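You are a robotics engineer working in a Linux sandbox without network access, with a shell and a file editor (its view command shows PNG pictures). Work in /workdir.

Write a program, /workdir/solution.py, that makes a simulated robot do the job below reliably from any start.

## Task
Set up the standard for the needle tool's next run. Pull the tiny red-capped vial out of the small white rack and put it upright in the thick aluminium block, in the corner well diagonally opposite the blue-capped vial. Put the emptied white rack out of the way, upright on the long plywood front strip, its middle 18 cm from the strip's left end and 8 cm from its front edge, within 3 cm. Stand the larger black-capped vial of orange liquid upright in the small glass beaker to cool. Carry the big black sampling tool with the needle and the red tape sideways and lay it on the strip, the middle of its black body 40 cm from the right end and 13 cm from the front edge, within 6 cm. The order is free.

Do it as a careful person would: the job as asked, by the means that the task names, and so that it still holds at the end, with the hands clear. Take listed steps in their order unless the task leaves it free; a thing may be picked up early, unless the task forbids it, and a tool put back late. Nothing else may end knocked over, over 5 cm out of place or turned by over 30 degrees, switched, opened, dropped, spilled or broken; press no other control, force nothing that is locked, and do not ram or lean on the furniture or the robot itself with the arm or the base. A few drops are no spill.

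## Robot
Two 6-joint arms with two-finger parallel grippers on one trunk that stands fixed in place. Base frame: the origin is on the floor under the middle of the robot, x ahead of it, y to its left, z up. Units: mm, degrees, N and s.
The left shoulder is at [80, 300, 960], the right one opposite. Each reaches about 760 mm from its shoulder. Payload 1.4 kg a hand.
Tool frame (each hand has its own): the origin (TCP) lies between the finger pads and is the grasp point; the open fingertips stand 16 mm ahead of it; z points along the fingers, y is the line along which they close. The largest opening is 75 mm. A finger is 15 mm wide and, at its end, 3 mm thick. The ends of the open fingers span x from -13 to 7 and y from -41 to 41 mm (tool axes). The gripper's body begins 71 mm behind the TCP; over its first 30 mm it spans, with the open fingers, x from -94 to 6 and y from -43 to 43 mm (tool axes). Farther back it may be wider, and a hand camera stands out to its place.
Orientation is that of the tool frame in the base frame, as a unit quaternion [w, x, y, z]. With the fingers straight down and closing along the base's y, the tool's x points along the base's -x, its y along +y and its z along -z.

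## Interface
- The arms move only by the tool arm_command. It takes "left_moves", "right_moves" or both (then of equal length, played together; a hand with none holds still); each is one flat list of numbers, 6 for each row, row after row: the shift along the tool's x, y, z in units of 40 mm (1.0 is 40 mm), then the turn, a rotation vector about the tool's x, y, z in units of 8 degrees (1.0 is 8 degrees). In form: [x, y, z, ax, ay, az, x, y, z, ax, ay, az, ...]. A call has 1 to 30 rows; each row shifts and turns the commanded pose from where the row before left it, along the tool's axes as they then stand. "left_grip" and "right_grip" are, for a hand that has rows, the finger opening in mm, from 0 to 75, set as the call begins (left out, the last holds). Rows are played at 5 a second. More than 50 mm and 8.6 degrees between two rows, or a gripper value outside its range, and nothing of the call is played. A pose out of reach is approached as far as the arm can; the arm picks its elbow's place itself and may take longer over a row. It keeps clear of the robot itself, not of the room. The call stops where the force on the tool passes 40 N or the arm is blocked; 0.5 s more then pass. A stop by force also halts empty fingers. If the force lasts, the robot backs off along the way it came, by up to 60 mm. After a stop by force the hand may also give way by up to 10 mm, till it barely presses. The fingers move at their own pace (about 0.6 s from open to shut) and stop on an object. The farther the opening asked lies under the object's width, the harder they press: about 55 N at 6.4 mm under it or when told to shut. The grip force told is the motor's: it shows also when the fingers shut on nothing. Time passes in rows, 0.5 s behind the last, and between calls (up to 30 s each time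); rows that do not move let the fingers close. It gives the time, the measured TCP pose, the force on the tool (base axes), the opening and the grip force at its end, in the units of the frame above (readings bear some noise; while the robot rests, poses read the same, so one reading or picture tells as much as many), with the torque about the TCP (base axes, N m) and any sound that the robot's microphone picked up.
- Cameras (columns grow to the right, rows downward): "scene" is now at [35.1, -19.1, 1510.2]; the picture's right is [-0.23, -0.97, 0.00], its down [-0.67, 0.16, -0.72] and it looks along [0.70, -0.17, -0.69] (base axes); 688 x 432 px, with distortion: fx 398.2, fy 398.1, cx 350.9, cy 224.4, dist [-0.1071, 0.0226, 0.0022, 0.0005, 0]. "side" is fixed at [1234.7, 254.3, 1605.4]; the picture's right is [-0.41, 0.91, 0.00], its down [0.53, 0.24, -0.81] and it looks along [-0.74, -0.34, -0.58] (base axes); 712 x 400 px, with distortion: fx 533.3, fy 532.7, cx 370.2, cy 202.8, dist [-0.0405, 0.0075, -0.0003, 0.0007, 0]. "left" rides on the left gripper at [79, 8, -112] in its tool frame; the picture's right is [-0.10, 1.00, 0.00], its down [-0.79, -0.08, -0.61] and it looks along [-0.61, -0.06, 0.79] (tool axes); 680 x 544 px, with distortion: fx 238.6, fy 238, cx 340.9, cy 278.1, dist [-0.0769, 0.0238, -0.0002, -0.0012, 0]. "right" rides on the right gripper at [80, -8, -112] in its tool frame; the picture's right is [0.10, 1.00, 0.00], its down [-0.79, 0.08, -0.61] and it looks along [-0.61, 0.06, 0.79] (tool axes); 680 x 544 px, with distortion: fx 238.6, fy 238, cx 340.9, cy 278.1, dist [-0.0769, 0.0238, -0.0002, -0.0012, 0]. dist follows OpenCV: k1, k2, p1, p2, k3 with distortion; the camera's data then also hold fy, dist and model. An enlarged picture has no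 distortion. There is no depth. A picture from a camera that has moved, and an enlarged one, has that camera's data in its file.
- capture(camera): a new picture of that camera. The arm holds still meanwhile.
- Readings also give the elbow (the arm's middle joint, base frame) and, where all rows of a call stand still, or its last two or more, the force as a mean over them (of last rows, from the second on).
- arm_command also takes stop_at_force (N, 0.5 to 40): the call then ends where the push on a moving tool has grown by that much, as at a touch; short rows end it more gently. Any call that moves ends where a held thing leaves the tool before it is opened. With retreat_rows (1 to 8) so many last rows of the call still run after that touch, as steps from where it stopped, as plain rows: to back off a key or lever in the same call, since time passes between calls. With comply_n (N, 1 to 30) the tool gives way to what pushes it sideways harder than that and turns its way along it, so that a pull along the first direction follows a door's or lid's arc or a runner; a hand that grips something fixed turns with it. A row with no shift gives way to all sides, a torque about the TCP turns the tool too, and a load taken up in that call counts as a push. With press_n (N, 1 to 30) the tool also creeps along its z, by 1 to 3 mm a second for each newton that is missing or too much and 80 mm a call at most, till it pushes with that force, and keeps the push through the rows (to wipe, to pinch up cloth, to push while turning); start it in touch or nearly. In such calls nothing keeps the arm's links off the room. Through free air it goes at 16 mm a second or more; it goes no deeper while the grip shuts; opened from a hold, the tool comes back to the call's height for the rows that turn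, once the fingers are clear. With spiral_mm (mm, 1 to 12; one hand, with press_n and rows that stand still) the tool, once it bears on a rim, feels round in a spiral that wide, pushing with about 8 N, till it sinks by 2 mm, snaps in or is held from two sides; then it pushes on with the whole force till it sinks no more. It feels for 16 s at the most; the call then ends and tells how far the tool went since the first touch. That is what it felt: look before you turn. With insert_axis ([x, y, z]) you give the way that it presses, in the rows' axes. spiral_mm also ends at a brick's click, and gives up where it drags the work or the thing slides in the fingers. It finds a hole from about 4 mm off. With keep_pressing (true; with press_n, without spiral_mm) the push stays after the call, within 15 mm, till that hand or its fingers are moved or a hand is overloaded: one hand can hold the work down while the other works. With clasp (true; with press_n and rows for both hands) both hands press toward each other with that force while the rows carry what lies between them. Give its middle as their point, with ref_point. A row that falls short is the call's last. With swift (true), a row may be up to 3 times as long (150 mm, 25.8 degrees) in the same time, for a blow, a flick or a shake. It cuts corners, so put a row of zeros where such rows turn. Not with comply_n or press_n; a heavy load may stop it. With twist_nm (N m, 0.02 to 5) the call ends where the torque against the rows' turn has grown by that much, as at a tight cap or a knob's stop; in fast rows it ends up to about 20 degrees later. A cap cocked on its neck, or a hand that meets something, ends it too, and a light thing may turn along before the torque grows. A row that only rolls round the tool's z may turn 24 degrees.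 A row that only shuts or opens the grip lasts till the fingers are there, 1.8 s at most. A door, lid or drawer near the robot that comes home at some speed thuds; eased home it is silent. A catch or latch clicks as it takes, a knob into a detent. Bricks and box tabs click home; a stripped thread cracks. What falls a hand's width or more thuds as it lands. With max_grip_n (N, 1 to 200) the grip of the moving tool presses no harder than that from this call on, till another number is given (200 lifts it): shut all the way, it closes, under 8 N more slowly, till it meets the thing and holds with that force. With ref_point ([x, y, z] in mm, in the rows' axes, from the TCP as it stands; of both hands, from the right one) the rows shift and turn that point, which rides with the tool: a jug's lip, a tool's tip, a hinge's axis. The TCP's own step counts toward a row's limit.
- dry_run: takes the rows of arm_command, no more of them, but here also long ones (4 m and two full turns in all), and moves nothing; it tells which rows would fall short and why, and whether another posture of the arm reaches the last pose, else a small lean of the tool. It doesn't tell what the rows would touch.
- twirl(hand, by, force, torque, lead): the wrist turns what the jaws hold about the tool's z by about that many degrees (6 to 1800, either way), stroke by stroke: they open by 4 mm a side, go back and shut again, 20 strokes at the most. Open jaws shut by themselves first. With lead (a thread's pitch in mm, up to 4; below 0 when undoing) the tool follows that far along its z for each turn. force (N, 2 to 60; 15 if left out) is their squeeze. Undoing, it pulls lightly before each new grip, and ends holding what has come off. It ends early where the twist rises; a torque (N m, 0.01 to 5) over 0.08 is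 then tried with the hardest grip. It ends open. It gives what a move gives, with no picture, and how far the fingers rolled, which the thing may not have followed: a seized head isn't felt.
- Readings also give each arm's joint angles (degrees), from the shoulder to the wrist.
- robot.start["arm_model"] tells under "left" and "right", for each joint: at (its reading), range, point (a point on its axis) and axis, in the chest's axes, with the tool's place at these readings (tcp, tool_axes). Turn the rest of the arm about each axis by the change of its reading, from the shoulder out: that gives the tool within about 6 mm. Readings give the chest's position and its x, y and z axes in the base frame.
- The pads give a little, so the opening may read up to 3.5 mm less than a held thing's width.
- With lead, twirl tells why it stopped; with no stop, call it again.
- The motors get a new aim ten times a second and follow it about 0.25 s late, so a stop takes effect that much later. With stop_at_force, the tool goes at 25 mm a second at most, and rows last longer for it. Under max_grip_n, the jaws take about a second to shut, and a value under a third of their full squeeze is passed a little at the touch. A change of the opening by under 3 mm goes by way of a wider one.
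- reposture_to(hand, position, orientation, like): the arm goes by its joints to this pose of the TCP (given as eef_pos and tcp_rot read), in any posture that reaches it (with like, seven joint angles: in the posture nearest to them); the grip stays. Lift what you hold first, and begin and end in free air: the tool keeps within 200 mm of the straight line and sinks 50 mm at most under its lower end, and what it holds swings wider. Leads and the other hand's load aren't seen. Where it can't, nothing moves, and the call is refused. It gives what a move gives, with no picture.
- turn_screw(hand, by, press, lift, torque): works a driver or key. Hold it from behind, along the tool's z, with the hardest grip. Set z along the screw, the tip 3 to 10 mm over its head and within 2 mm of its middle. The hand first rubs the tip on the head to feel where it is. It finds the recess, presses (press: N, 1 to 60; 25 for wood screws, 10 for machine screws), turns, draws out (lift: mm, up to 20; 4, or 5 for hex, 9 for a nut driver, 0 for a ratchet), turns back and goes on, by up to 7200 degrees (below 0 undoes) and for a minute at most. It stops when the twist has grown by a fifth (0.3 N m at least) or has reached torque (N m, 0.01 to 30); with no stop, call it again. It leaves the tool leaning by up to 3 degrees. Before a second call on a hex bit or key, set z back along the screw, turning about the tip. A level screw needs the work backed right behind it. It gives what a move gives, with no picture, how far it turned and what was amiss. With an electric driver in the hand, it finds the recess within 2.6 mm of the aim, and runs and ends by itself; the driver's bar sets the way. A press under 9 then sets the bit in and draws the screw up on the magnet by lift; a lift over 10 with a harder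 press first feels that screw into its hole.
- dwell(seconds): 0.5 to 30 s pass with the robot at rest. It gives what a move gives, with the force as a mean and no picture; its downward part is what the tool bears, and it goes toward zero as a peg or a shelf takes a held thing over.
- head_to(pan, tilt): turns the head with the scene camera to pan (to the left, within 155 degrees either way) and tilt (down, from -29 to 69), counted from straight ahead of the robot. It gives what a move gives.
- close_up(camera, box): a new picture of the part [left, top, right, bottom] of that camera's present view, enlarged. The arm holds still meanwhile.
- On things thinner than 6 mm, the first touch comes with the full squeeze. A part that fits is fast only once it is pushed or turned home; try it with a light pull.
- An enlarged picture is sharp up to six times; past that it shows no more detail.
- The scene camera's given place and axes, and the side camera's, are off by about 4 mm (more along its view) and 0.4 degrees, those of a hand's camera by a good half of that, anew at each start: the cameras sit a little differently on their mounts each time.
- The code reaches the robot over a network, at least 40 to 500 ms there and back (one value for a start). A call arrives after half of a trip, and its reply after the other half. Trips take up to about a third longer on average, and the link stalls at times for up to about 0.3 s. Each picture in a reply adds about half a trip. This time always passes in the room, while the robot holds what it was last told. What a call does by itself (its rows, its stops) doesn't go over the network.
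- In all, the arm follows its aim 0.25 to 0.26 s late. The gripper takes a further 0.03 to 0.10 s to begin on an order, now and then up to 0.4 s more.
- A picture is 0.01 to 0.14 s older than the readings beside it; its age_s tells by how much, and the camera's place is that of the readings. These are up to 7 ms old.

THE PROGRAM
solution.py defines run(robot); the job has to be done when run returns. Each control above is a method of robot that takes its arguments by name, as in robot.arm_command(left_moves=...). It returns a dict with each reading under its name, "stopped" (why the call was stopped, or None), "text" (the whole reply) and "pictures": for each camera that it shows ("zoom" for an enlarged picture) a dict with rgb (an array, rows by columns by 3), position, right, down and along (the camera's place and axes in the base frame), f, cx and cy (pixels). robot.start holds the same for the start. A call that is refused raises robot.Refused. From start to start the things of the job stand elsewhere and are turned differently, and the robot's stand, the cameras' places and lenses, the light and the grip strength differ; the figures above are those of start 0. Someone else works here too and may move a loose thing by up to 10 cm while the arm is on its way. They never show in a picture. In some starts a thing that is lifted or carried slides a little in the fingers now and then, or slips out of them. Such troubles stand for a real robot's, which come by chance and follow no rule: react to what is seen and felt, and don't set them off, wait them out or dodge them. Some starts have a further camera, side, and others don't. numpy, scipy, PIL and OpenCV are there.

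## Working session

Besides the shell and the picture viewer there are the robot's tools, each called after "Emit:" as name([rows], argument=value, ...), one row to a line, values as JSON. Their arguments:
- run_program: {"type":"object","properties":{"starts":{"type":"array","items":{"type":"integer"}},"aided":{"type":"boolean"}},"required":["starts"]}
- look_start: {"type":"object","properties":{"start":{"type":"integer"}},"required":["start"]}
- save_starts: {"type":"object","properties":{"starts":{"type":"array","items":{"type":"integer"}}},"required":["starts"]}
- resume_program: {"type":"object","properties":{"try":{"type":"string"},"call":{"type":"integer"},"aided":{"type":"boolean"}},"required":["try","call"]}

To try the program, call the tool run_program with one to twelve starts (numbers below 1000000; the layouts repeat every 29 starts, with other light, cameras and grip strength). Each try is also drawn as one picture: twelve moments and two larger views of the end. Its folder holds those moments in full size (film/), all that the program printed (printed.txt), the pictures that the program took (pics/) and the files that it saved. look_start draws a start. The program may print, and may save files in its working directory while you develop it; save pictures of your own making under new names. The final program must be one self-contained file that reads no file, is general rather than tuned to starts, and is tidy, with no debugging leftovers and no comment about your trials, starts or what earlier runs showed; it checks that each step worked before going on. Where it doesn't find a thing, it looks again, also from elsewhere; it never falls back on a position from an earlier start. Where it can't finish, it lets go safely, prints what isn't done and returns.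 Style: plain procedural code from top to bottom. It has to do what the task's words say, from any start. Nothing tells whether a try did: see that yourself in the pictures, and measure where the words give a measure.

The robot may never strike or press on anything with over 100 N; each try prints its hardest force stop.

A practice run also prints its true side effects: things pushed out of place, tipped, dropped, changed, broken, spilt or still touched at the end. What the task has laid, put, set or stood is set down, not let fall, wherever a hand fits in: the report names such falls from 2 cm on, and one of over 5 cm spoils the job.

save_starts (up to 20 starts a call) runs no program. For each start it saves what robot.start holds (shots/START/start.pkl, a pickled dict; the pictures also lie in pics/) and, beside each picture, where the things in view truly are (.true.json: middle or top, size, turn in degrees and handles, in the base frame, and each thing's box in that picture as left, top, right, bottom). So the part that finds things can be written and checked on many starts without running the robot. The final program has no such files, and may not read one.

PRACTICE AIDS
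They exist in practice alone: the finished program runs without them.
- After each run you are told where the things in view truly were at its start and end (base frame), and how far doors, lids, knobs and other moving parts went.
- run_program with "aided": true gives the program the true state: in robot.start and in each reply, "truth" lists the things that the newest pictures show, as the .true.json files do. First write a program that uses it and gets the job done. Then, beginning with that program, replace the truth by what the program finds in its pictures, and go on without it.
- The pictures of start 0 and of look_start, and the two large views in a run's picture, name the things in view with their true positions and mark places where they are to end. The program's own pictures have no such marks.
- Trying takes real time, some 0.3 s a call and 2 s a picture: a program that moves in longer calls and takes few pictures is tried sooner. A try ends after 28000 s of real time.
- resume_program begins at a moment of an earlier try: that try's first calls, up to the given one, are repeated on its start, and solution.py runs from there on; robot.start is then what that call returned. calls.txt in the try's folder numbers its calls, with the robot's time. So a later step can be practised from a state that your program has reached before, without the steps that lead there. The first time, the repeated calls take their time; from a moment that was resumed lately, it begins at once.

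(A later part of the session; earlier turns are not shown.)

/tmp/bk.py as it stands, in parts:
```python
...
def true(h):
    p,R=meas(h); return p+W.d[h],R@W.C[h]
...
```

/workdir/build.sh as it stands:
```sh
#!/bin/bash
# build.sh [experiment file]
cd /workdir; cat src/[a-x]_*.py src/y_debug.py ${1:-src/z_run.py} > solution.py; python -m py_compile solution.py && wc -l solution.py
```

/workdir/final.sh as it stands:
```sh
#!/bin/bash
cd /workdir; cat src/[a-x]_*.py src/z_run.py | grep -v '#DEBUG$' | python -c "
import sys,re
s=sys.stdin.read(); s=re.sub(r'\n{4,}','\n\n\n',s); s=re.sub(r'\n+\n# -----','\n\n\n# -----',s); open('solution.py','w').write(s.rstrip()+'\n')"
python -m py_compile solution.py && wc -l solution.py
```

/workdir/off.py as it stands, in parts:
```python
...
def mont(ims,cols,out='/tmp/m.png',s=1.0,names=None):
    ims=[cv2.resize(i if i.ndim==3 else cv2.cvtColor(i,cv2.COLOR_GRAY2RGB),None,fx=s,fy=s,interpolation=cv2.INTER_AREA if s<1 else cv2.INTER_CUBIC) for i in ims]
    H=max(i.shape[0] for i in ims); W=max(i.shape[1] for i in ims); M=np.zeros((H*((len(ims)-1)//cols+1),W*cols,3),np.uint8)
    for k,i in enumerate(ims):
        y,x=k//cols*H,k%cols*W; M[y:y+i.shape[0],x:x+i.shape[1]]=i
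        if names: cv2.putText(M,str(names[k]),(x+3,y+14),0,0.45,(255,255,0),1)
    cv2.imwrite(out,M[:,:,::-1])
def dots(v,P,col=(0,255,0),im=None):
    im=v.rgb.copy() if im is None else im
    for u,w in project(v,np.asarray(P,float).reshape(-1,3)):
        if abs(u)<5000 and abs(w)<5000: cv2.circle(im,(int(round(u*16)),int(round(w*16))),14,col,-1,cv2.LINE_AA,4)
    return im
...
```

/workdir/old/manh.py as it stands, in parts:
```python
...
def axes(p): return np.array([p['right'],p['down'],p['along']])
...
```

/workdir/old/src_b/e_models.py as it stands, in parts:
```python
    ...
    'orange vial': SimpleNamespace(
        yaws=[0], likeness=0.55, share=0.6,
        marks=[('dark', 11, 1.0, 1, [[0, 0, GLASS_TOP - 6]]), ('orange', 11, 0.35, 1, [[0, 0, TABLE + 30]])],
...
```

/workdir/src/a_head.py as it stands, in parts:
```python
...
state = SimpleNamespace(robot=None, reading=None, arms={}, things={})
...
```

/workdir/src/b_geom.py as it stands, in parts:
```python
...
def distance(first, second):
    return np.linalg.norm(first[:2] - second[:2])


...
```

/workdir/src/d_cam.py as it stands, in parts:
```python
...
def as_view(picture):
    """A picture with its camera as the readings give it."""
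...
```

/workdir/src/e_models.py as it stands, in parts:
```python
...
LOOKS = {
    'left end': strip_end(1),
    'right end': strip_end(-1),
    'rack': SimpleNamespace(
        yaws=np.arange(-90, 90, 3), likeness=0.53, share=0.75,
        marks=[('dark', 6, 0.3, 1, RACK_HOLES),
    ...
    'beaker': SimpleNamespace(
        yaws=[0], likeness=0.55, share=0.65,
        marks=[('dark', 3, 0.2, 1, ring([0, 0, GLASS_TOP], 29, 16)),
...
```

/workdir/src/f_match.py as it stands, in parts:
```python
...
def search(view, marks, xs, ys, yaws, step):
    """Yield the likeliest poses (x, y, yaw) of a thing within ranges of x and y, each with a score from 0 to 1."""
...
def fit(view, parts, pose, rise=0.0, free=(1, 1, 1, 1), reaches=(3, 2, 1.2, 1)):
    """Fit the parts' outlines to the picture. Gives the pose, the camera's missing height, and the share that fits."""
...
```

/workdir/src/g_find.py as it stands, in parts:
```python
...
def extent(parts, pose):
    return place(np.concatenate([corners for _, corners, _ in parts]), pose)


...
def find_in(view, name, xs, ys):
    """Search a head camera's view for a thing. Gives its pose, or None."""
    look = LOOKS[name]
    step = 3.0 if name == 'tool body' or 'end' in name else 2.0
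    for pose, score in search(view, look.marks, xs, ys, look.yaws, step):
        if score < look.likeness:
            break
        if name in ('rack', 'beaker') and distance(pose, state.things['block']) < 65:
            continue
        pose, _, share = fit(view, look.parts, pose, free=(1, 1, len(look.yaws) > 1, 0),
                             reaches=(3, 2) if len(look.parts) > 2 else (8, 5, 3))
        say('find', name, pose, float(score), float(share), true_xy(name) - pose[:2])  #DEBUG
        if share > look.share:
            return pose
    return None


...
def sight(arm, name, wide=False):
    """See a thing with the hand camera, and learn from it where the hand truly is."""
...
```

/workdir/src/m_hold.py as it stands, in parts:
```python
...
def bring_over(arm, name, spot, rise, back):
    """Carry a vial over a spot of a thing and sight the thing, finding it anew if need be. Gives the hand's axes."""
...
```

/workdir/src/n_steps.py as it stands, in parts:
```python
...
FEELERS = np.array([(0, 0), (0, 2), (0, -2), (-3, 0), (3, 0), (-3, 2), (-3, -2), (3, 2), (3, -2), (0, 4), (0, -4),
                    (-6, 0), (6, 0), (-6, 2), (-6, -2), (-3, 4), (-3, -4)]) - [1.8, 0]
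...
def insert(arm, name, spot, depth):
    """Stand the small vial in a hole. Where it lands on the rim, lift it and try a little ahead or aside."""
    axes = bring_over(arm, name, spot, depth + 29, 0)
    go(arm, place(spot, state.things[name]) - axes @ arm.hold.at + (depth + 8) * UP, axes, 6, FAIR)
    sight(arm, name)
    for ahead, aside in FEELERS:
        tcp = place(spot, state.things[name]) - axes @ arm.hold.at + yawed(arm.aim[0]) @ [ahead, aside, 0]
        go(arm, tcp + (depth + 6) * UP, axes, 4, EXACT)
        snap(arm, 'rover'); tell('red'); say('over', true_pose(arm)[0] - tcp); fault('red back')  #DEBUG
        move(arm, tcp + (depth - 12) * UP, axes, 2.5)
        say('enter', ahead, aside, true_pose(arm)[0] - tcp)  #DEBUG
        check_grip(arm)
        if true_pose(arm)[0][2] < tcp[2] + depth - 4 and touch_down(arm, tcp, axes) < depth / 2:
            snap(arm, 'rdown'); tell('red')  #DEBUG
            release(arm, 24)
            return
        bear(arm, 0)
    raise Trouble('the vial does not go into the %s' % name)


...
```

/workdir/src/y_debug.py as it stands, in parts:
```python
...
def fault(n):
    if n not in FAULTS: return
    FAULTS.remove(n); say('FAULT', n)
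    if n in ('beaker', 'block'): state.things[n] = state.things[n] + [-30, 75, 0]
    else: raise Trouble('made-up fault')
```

View /tmp/m.png

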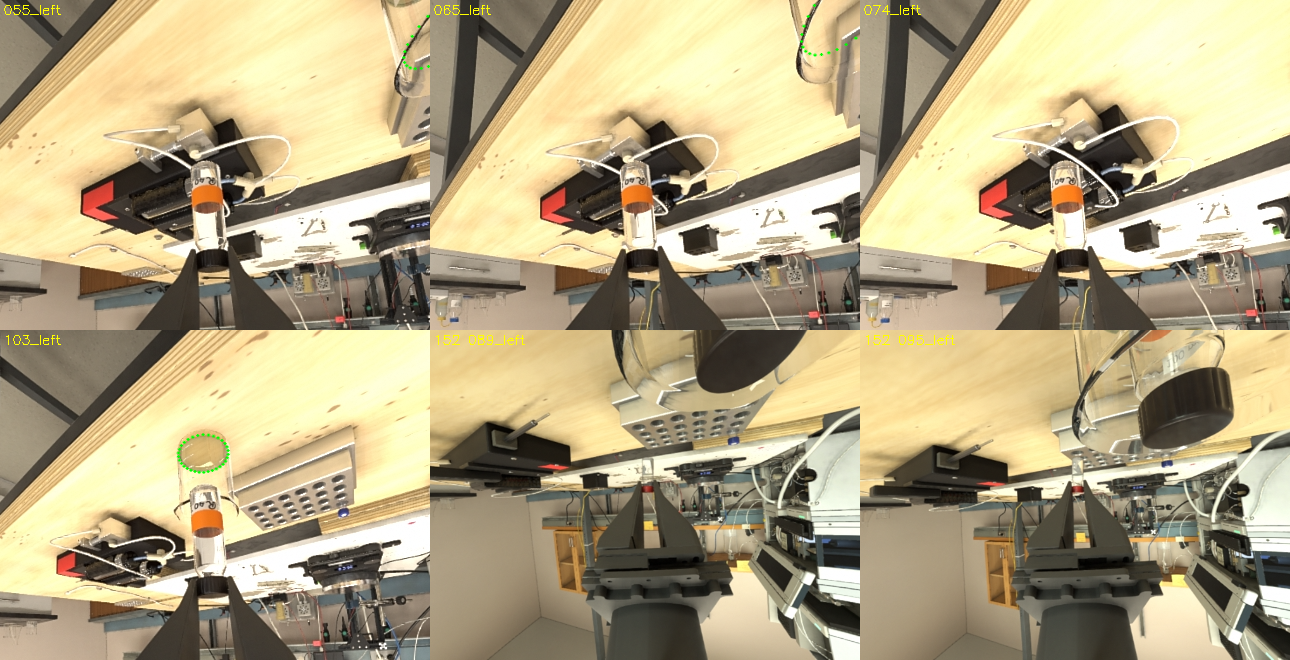

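```bash
cd /workdir; cat > t43.py <<'EOF'
exec(open('/workdir/off.py').read())
import json
def load(d,k,cam='scene'):
    j=json.load(open('runs/046_start%s/pics/%s.json'%(d,k))); j['rgb']=cv2.imread('runs/046_start%s/pics/%s.png'%(d,k))[:,:,::-1].copy()
    v=as_view(j); v.camera=cam; return v
ims=[];nm=[]
look=LOOKS['beaker']
ks=[f.split('/')[-1][:-4] for f in sorted(glob.glob('runs/046_start150/pics/0*_scene.png'))]
print(ks)
for k in ks[3:]:
    v=load('150',k); im=v.rgb.copy(); out=[]
    for pose,score in list(search(v,look.marks,(390,690),(-730,550),[0],2.0))[:3]:
        p,_,s=fit(v,look.parts,pose,free=(1,1,0,0),reaches=(8,5,3)); out.append('%s %.2f %.2f'%(p[:2],score,s))
        if score>0.55: dots(v,extent(look.parts,p)[::2],im=im)
    print(k,' | '.join(out)); ims.append(im); nm.append(k)
mont(ims[:9],3,s=0.62,names=nm)
EOF
python t43.py
```

```text
['000_scene', '008_scene', '010_scene', '012_scene', '014_scene', '016_scene', '033_scene', '035_scene', '037_scene', '061_scene', '070_scene', '089_scene']
012_scene [456.   79.3] 0.76 0.62 | [483.3 -91.9] 0.56 0.59 | [ 479.5 -155.5] 0.52 0.31
014_scene [456.9  76.8] 0.74 0.66 | [486.8 -93. ] 0.55 0.59 | [ 492. -149.] 0.51 0.44
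016_scene [457.2  72.3] 0.74 0.78 | [ 483.1 -100. ] 0.60 0.47 | [ 489.7 -152.6] 0.55 0.44
033_scene [455.8  79.4] 0.75 0.62 | [481.8 -95.4] 0.58 0.59 | [597.7 103.2] 0.52 0.66
035_scene [455.8  79.4] 0.75 0.62 | [481.8 -95.2] 0.58 0.53 | [517.8 126.9] 0.52 0.62
037_scene [456.8  76.5] 0.73 0.62 | [485.1 -92.7] 0.55 0.66 | [604.5 176.4] 0.51 0.50
061_scene [455.8  79.4] 0.74 0.59 | [482.1 -94.6] 0.56 0.66 | [598.2 103.7] 0.51 0.56
070_scene [455.9  79.3] 0.74 0.59 | [482.1 -94.3] 0.57 0.69 | [598.2 103.6] 0.51 0.56
089_scene [456.8  80.6] 0.76 0.66 | [482.  -95.2] 0.56 0.56 | [597.2 103.2] 0.50 0.62
```

View /tmp/m.png

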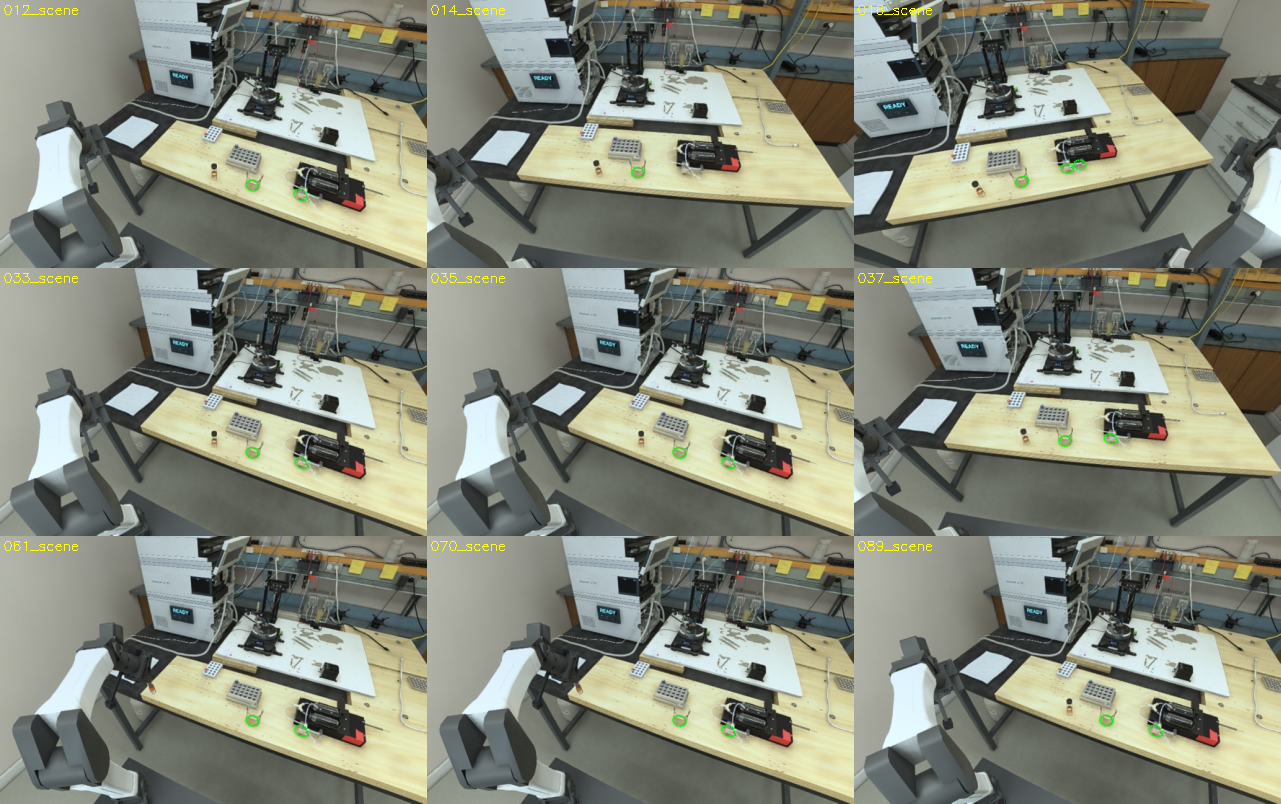

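```bash
cd /workdir; ls shots | tr '\n' ' '; cat > t44.py <<'EOF'
exec(open('/workdir/off.py').read())
import json
from multiprocessing import Pool
TR={}
for d in glob.glob('shots/*'):
    for f in glob.glob(d+'/pics/*.true.json'):
        j=json.load(open(f)); j=j if isinstance(j,list) else j.get('things',j.get('truth'))
        for t in j: TR.setdefault(int(d.split('/')[1])%29,{})[t['name']]=np.array(t.get('centre') or t['top'],float)
def job(f):
    s=int(f.split('start')[1].split('/')[0]); T=TR[s%29]
    j=json.load(open(f[:-4]+'.json')); j['rgb']=cv2.imread(f)[:,:,::-1].copy(); v=as_view(j); v.camera='scene'
    st=T['plywood front strip']; b=T['small beaker']; block=T['front right well of the vial block'][:2]+[27,45]
    if v.axes[2,1]<-0.3: return []
    look=LOOKS['beaker']; out=[]
    for k,(pose,score) in enumerate(search(v,look.marks,(st[0]-131,st[0]+169),(st[1]-645,st[1]+635),[0],2.0)):
        if score<0.5 or k>3: break
        if distance(pose,block)<65: continue
        p,_,sh=fit(v,look.parts,pose,free=(1,1,0,0),reaches=(8,5,3))
        out.append((f,int(f.split('/')[-1][:3]),len(out),float(score),float(sh),distance(p,b),p[:2]))
    return out
if __name__=='__main__':
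    fs=[f for r in ('031','033','044','045','046') for d in sorted(glob.glob('runs/%s_start*'%r)) for f in (lambda L:L[3:8]+L[-3:-2])(sorted(glob.glob(d+'/pics/*_scene.png')))]
    with Pool(2) as P: R=[c for r in P.map(job,fs) for c in r]
    pickle.dump(R,open('/tmp/bk.pkl','wb'))
    for lab,sel in (('empty',lambda c:c[1]<40),('filled',lambda c:c[1]>=40)):
        t=np.array([c[3:6] for c in R if sel(c) and c[5]<15]); F=[c for c in R if sel(c) and c[5]>=15]; f=np.array([c[3:5] for c in F])
        np.set_printoptions(precision=2)
        print(lab,'true',len(t),'score',np.sort(t[:,0])[:8],'share',np.sort(t[:,1])[:10],'err max',t[:,2].max(),'not first',sum(c[2]>0 for c in R if sel(c) and c[5]<15))
        print(lab,'false',len(f),'score',np.sort(f[:,0])[-10:],'share of those >0.55',np.sort(f[f[:,0]>0.55,1])[-10:])
        print('  sum true',np.sort(t[:,0]+t[:,1]/3)[:6],'false',np.sort(f[:,0]+f[:,1]/3)[-6:])
EOF
timeout 570 python t44.py; python - <<'EOF'
import re,glob,numpy as np
np.set_printoptions(precision=1,suppress=True)
v=[]
for d in glob.glob('/workdir/runs/043_start*')+glob.glob('/workdir/runs/039_start*'):
    m=re.findall(r'sight block \[(.*?)\]',open(d+'/log.txt').read())
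    if len(m)>1: v.append(np.array(m[1].split(),float))
print('close-look corrections',np.abs(v).mean(0),np.abs(v).max(0))
EOF
```

```text
0 1 10 11 12 13 14 15 16 17 18 19 2 20 21 22 23 24 25 26 27 28 29 3 30 31 32 33 34 35 36 37 38 39 4 5 6 7 8 9 close-look corrections [0.6 1.1 1.1] [1.8 3.3 3.5]multiprocessing.pool.RemoteTraceback: 
"""
Traceback (most recent call last):
  File "/workdir/t44.py", line 12, in job
    st=T['plywood front strip']; b=T['small beaker']; block=T['front right well of the vial block'][:2]+[27,45]
       ~^^^^^^^^^^^^^^^^^^^^^^^
KeyError: 'plywood front strip'
"""

The above exception was the direct cause of the following exception:

Traceback (most recent call last):
  File "/workdir/t44.py", line 23, in <module>
    with Pool(2) as P: R=[c for r in P.map(job,fs) for c in r]
                                     ~~~~~^^^^^^^^
KeyError: 'plywood front strip'
```

```bash
cd /workdir; sed -i "s/st=T\['plywood front strip'\];/st=T['front right well of the vial block']-[2,180,0];/" t44.py; timeout 570 python t44.py 2>&1 | tail -20
```

```text
empty true 183 score [0.52 0.53 0.63 0.66 0.66 0.66 0.66 0.67] share [0.62 0.62 0.62 0.66 0.66 0.69 0.69 0.69 0.69 0.69] err max 14.507185635906751 not first 2
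empty false 146 score [0.6  0.6  0.6  0.61 0.61 0.63 0.63 0.63 0.64 0.71] share of those >0.55 [0.59 0.59 0.59 0.59 0.59 0.59 0.62 0.62 0.62 0.62]
  sum true [0.81 0.82 0.9  0.9  0.9  0.92] false [0.79 0.79 0.8  0.8  0.81 0.88]
filled true 198 score [0.52 0.53 0.53 0.54 0.54 0.54 0.54 0.54] share [0.31 0.44 0.44 0.5  0.53 0.53 0.53 0.53 0.56 0.56] err max 14.870912920861791 not first 23
filled false 170 score [0.59 0.59 0.6  0.6  0.6  0.6  0.63 0.63 0.63 0.64] share of those >0.55 [0.56 0.59 0.59 0.59 0.59 0.59 0.59 0.59 0.59 0.59]
  sum true [0.63 0.71 0.72 0.73 0.73 0.73] false [0.77 0.78 0.79 0.79 0.8  0.8 ]
```

```bash
cd /workdir; python - <<'EOF'
import pickle,numpy as np,collections
np.set_printoptions(precision=2,suppress=True,linewidth=200)
R=pickle.load(open('/tmp/bk.pkl','rb'))
sh=lambda c:'%s %d s%.2f h%.2f d%.0f %s'%(c[0][5:].replace('/pics/',' ').replace('_scene.png',''),c[2],c[3],c[4],c[5],c[6].round())
print('weak true, empty'); [print('  ',sh(c)) for c in sorted([c for c in R if c[1]<40 and c[5]<15],key=lambda c:c[3]+c[4])[:7]]
print('strong false'); [print('  ',sh(c)) for c in sorted([c for c in R if c[5]>=15],key=lambda c:-c[3]-c[4])[:10]]
P=collections.defaultdict(list)
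for c in R: P[c[0]].append(c)
for name,rule in (('now',lambda c:c[3]>=0.55 and c[4]>0.65),('sum1.26',lambda c:c[3]>=0.55 and c[3]+c[4]>1.26),('sum1.28',lambda c:c[3]>=0.55 and c[3]+c[4]>1.28),('sum1.3',lambda c:c[3]>=0.55 and c[3]+c[4]>1.3)):
    n=collections.Counter()
    for f,cs in P.items():
        ok=[c for c in cs if rule(c)]
        n[('empty' if cs[0][1]<40 else 'later','none' if not ok else 'true' if ok[0][5]<15 else 'false')]+=1
    print(name,sorted(n.items()))
EOF
```

```text
weak true, empty
   045_start138 012 0 s0.67 h0.69 d4 [522. 151.]
   045_start138 031 0 s0.67 h0.69 d4 [522. 152.]
   046_start150 035 0 s0.75 h0.62 d7 [456.  79.]
   046_start150 033 0 s0.75 h0.62 d7 [456.  79.]
   031_start108 014 1 s0.53 h0.84 d5 [504.  98.]
   045_start138 014 0 s0.66 h0.72 d4 [521. 150.]
   046_start150 012 0 s0.76 h0.62 d7 [456.  79.]
strong false
   046_start151 014 1 s0.59 h0.62 d226 [ 525. -139.]
   046_start151 175 1 s0.53 h0.69 d140 [677. 146.]
   044_start131 013 0 s0.71 h0.50 d16 [553.  58.]
   046_start154 011 1 s0.58 h0.62 d219 [593. -38.]
   033_start121 012 1 s0.61 h0.59 d175 [477. -98.]
   033_start120 066 0 s0.60 h0.59 d209 [714. 186.]
   033_start120 030 1 s0.60 h0.59 d209 [715. 187.]
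   033_start120 064 0 s0.60 h0.59 d209 [714. 186.]
   033_start121 065 1 s0.59 h0.59 d176 [477. -99.]
   046_start170 031 1 s0.56 h0.62 d180 [691. 234.]
now [(('empty', 'none'), 4), (('empty', 'true'), 178), (('later', 'none'), 27), (('later', 'true'), 151)]
sum1.26 [(('empty', 'none'), 1), (('empty', 'true'), 181), (('later', 'none'), 18), (('later', 'true'), 160)]
sum1.28 [(('empty', 'none'), 1), (('empty', 'true'), 181), (('later', 'none'), 25), (('later', 'true'), 153)]
sum1.3 [(('empty', 'none'), 1), (('empty', 'true'), 181), (('later', 'none'), 37), (('later', 'true'), 141)]
```

```bash
cd /workdir; python - <<'EOF'
def sub(f,a,b):
    s=open(f).read(); assert s.count(a)==1,(f,a,s.count(a)); open(f,'w').write(s.replace(a,b))
sub('src/g_find.py',"""        if share > look.share:
            return pose
""","""        # The beaker's glass is as faint as a shadow, so its score and its outline are judged together.
        needed = 1.3 - score if name == 'beaker' else look.share
        if share > needed:
            return pose
""")
sub('src/e_models.py',"yaws=[0], likeness=0.55, share=0.65,","yaws=[0], likeness=0.55, share=0.6,")
sub('src/n_steps.py',"""    sight(arm, name)
    for ahead, aside in FEELERS:""","""    try:
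        fault('close')  #DEBUG
        sight(arm, name)
    except Trouble:
        # From this low the beaker may hide the holes, so look from above once more.
        axes = bring_over(arm, name, spot, depth + 29, 0)
    for ahead, aside in FEELERS:""")
EOF
(cat src/z_run.py; echo; echo "FAULTS = ['close']; ONLY = slice(0, 2)") > e13.py; ./build.sh e13.py
cat > t45.py <<'EOF'
exec(open('/workdir/off.py').read())
import json
true_xy=lambda n: np.zeros(2)
state.things={'block':np.array([550,140,0.])}
for k in ('012','033','035','037','061','070','089'):
    j=json.load(open('runs/046_start150/pics/%s_scene.json'%k)); j['rgb']=cv2.imread('runs/046_start150/pics/%s_scene.png'%k)[:,:,::-1].copy()
    v=as_view(j); v.camera='scene'; print(k,find_in(v,'beaker',(390,690),(-730,550)),end=' ')
EOF
python t45.py
```

```text
1444 solution.py
012 [456.   79.3   0. ] 033 [455.8  79.4   0. ] 035 [455.8  79.4   0. ] 037 [456.8  76.5   0. ] 061 [455.8  79.4   0. ] 070 [455.9  79.3   0. ] 089 [456.8  80.6   0. ] 
```

Emit:
run_program(starts=[152,150,143,115], aided=true)

```text
start 152: the program ran to its end; ended at 237 s after 114 calls; force stops 0; side effects: none; picture: runs/047_start152/film.png
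truly, at the start (base frame, mm): red-capped standard vial middle [566.0, 361.0, 926.0], turned -90.0 degrees; front right well of the vial block top [623.0, 45.0, 926.0], turned -90.0 degrees; reaction vial middle [530.0, 170.0, 942.0], turned -90.0 degrees; small beaker middle [534.0, 104.0, 944.0], turned 108.0 degrees; white vial rack middle [602.0, 343.0, 915.0], turned -90.0 degrees; plywood front strip top [621.0, -135.0, 907.0], turned -90.0 degrees; needle sampling tool middle [679.0, -214.0, 948.0], turned -172.0 degrees; solvent vial middle [651.0, -275.0, 961.0], turned -172.0 degrees; solvent vial cap middle [652.0, -282.0, 961.0], turned -172.0 degrees; solvent vial middle [703.0, -268.0, 961.0], turned -172.0 degrees; solvent vial cap middle [704.0, -274.0, 961.0], turned -172.0 degrees; syringe plunger middle [738.0, -258.0, 931.0], slid to 0.0 (shut 0.0, open 30.0); vial cap middle [566.0, 361.0, 942.0], turned -90.0 degrees; lab wipe cloth middle [653.0, 698.0, 872.0]
truly, at the end (base frame, mm): red-capped standard vial middle [623.0, 45.0, 942.0], turned -107.0 degrees; front right well of the vial block top [623.0, 45.0, 926.0], turned -90.0 degrees; reaction vial middle [537.0, 105.0, 946.0], turned -48.0 degrees; small beaker middle [534.0, 104.0, 944.0], turned 108.0 degrees; white vial rack middle [602.0, 343.0, 915.0], turned -90.0 degrees; plywood front strip top [621.0, -135.0, 907.0], turned -90.0 degrees; needle sampling tool middle [679.0, -214.0, 948.0], turned -172.0 degrees
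truly, parts that move: syringe plunger slides from 0 (shut) to 30 (open) mm: 0 at the start, 0 to 0 on the way, 0 at the end; hotplate power switch turns from -12 (shut) to 12 (open) degrees: 12 at the start, 12 to 12 on the way, 12 at the end
All is done.

start 150: the program ran to its end; ended at 257 s after 111 calls; force stops 0; side effects: none; picture: runs/047_start150/film.png
truly, at the start (base frame, mm): front right well of the vial block top [523.0, 95.0, 926.0], turned -90.0 degrees; reaction vial middle [430.0, 220.0, 942.0], turned -90.0 degrees; small beaker middle [450.0, 75.0, 944.0], turned -52.0 degrees; white vial rack middle [648.0, 327.0, 915.0], turned -90.0 degrees; plywood front strip top [521.0, -85.0, 907.0], turned -90.0 degrees; needle sampling tool middle [528.0, -214.0, 948.0], turned -2.0 degrees; reaction vial cap middle [430.0, 220.0, 975.0], turned -90.0 degrees; syringe plunger middle [477.0, -161.0, 931.0], slid to 0.0 (shut 0.0, open 30.0); solvent vial middle [514.0, -157.0, 961.0], turned -2.0 degrees; solvent vial cap middle [514.0, -151.0, 961.0], turned -2.0 degrees; aluminum vial block middle [550.0, 140.0, 927.0], turned -90.0 degrees; sample vial middle [577.0, 185.0, 942.0], turned -90.0 degrees; vial cap middle [577.0, 185.0, 958.0], turned -90.0 degrees; solvent vial middle [567.0, -159.0, 961.0], turned -2.0 degrees; solvent vial cap middle [567.0, -152.0, 961.0], turned -2.0 degrees
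truly, at the end (base frame, mm): red-capped standard vial middle [524.0, 94.0, 942.0], turned -165.0 degrees; front right well of the vial block top [523.0, 95.0, 926.0], turned -90.0 degrees; reaction vial middle [453.0, 71.0, 946.0], turned -108.0 degrees; small beaker middle [450.0, 75.0, 944.0], turned -52.0 degrees; white vial rack middle [647.0, 327.0, 915.0], turned -90.0 degrees; plywood front strip top [521.0, -85.0, 907.0], turned -90.0 degrees; needle sampling tool middle [528.0, -214.0, 948.0], turned -2.0 degrees; lab wipe cloth middle [553.0, 748.0, 872.0]
truly, parts that move: syringe plunger slides from 0 (shut) to 30 (open) mm: 0 at the start, 0 to 0 on the way, 0 at the end; hotplate power switch turns from -12 (shut) to 12 (open) degrees: 12 at the start, 12 to 12 on the way, 12 at the end; heat knob turns from 0 (shut) to 270 (open) degrees: 0 at the start, 0 to 0 on the way, 0 at the end; stir knob turns from 0 (shut) to 270 (open) degrees: 0 at the start, 0 to 0 on the way, 0 at the end
All is done.

start 143: the program ran to its end; ended at 231 s after 108 calls; force stops 0; side effects: none; picture: runs/047_start143/film.png
truly, at the start (base frame, mm): red-capped standard vial middle [583.0, 309.0, 926.0], turned -90.0 degrees; front right well of the vial block top [573.0, 95.0, 926.0], turned -90.0 degrees; reaction vial middle [480.0, 220.0, 942.0], turned -90.0 degrees; small beaker middle [497.0, 92.0, 944.0], turned -179.0 degrees; white vial rack middle [619.0, 291.0, 915.0], turned -90.0 degrees; plywood front strip top [571.0, -85.0, 907.0], turned -90.0 degrees; needle sampling tool middle [557.0, -155.0, 948.0], turned 178.0 degrees; reaction vial cap middle [480.0, 220.0, 975.0], turned -90.0 degrees; solvent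 vial cap middle [518.0, -217.0, 961.0], turned 178.0 degrees; solvent vial middle [519.0, -211.0, 961.0], turned 178.0 degrees; solvent vial cap middle [571.0, -218.0, 961.0], turned 178.0 degrees; vial cap middle [583.0, 309.0, 942.0], turned -90.0 degrees; solvent vial middle [572.0, -212.0, 961.0], turned 178.0 degrees; syringe plunger middle [608.0, -208.0, 931.0], slid to 0.0 (shut 0.0, open 30.0); aluminum vial block middle [600.0, 140.0, 927.0], turned -90.0 degrees; sample vial middle [627.0, 185.0, 942.0], turned -90.0 degrees
truly, at the end (base frame, mm): red-capped standard vial middle [574.0, 94.0, 942.0], turned -125.0 degrees; front right well of the vial block top [573.0, 95.0, 926.0], turned -90.0 degrees; reaction vial middle [498.0, 90.0, 946.0], turned -104.0 degrees; small beaker middle [496.0, 91.0, 944.0], turned -178.0 degrees; white vial rack middle [619.0, 291.0, 915.0], turned -90.0 degrees; plywood front strip top [571.0, -85.0, 907.0], turned -90.0 degrees; needle sampling tool middle [557.0, -155.0, 948.0], turned 178.0 degrees
truly, parts that move: syringe plunger slides from 0 (shut) to 30 (open) mm: 0 at the start, 0 to 0 on the way, 0 at the end; hotplate power switch turns from -12 (shut) to 12 (open) degrees: 12 at the start, 12 to 12 on the way, 12 at the end; heat knob turns from 0 (shut) to 270 (open) degrees: 0 at the start, 0 to 0 on the way, 0 at the end; stir knob turns from 0 (shut) to 270 (open) degrees: 0 at the start, 0 to 0 on the way, 0 at the end
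All is done.

start 115: the program ran to its end; ended at 232 s after 115 calls; force stops 0; side effects: none; picture: runs/047_start115/film.png
truly, at the start (base frame, mm): red-capped standard vial middle [467.0, 293.0, 926.0], turned -90.0 degrees; front right well of the vial block top [573.0, 95.0, 926.0], turned -90.0 degrees; reaction vial middle [480.0, 220.0, 942.0], turned -90.0 degrees; small beaker middle [503.0, 149.0, 944.0], turned 157.0 degrees; white vial rack middle [503.0, 275.0, 915.0], turned -90.0 degrees; plywood front strip top [571.0, -85.0, 907.0], turned -90.0 degrees; needle sampling tool middle [567.0, -144.0, 948.0], turned 0.0 degrees; vial cap middle [467.0, 293.0, 942.0], turned -90.0 degrees; reaction vial cap middle [480.0, 220.0, 975.0], turned -90.0 degrees; syringe plunger middle [514.0, -93.0, 931.0], slid to 0.0 (shut 0.0, open 30.0); solvent vial middle [550.0, -87.0, 961.0], turned 0.0 degrees; aluminum vial block middle [600.0, 140.0, 927.0], turned -90.0 degrees; sample vial middle [627.0, 185.0, 942.0], turned -90.0 degrees; vial cap middle [627.0, 185.0, 958.0], turned -90.0 degrees; solvent vial cap middle [550.0, -81.0, 961.0], turned 0.0 degrees; solvent vial middle [603.0, -87.0, 961.0], turned 0.0 degrees
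truly, at the end (base frame, mm): red-capped standard vial middle [574.0, 95.0, 942.0], turned -107.0 degrees; front right well of the vial block top [573.0, 95.0, 926.0], turned -90.0 degrees; reaction vial middle [505.0, 148.0, 946.0], turned -88.0 degrees; small beaker middle [503.0, 149.0, 944.0], turned 157.0 degrees; white vial rack middle [503.0, 275.0, 915.0], turned -90.0 degrees; needle sampling tool middle [567.0, -144.0, 948.0], turned 0.0 degrees
truly, parts that move: syringe plunger slides from 0 (shut) to 30 (open) mm: 0 at the start, 0 to 0 on the way, 0 at the end
All is done.
```

```bash
cd /workdir; for d in runs/047_start*; do echo "$d fault $(grep -c FAULT $d/log.txt) enters $(grep -c ' enter ' $d/log.txt) troubles $(grep -c TROUBLE $d/log.txt)"; done; ./final.sh; cp solution.py old/final_4.py; rm -rf old/src_final_4; cp -r src old/src_final_4; diff old/final_3.py solution.py; awk 'length>120' solution.py; grep -n -E "DEBUG|DBG|say\(|truth|open\(|pickle|fault|tell\(|snap\(|FAULTS|ONLY" solution.py
```

```text
runs/047_start115 fault 1 enters 3 troubles 0
runs/047_start143 fault 1 enters 1 troubles 0
runs/047_start150 fault 1 enters 1 troubles 0
runs/047_start152 fault 1 enters 1 troubles 0
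1337 solution.py
489c489
<         yaws=[0], likeness=0.55, share=0.65,
---
>         yaws=[0], likeness=0.55, share=0.6,
680c680,682
<         if share > look.share:
---
>         # The beaker's glass is as faint as a shadow, so its score and its outline are judged together.
>         needed = 1.3 - score if name == 'beaker' else look.share
>         if share > needed:
1097c1099,1103
<     sight(arm, name)
---
>     try:
>         sight(arm, name)
>     except Trouble:
>         # From this low the beaker may hide the holes, so look from above once more.
>         axes = bring_over(arm, name, spot, depth + 29, 0)
```

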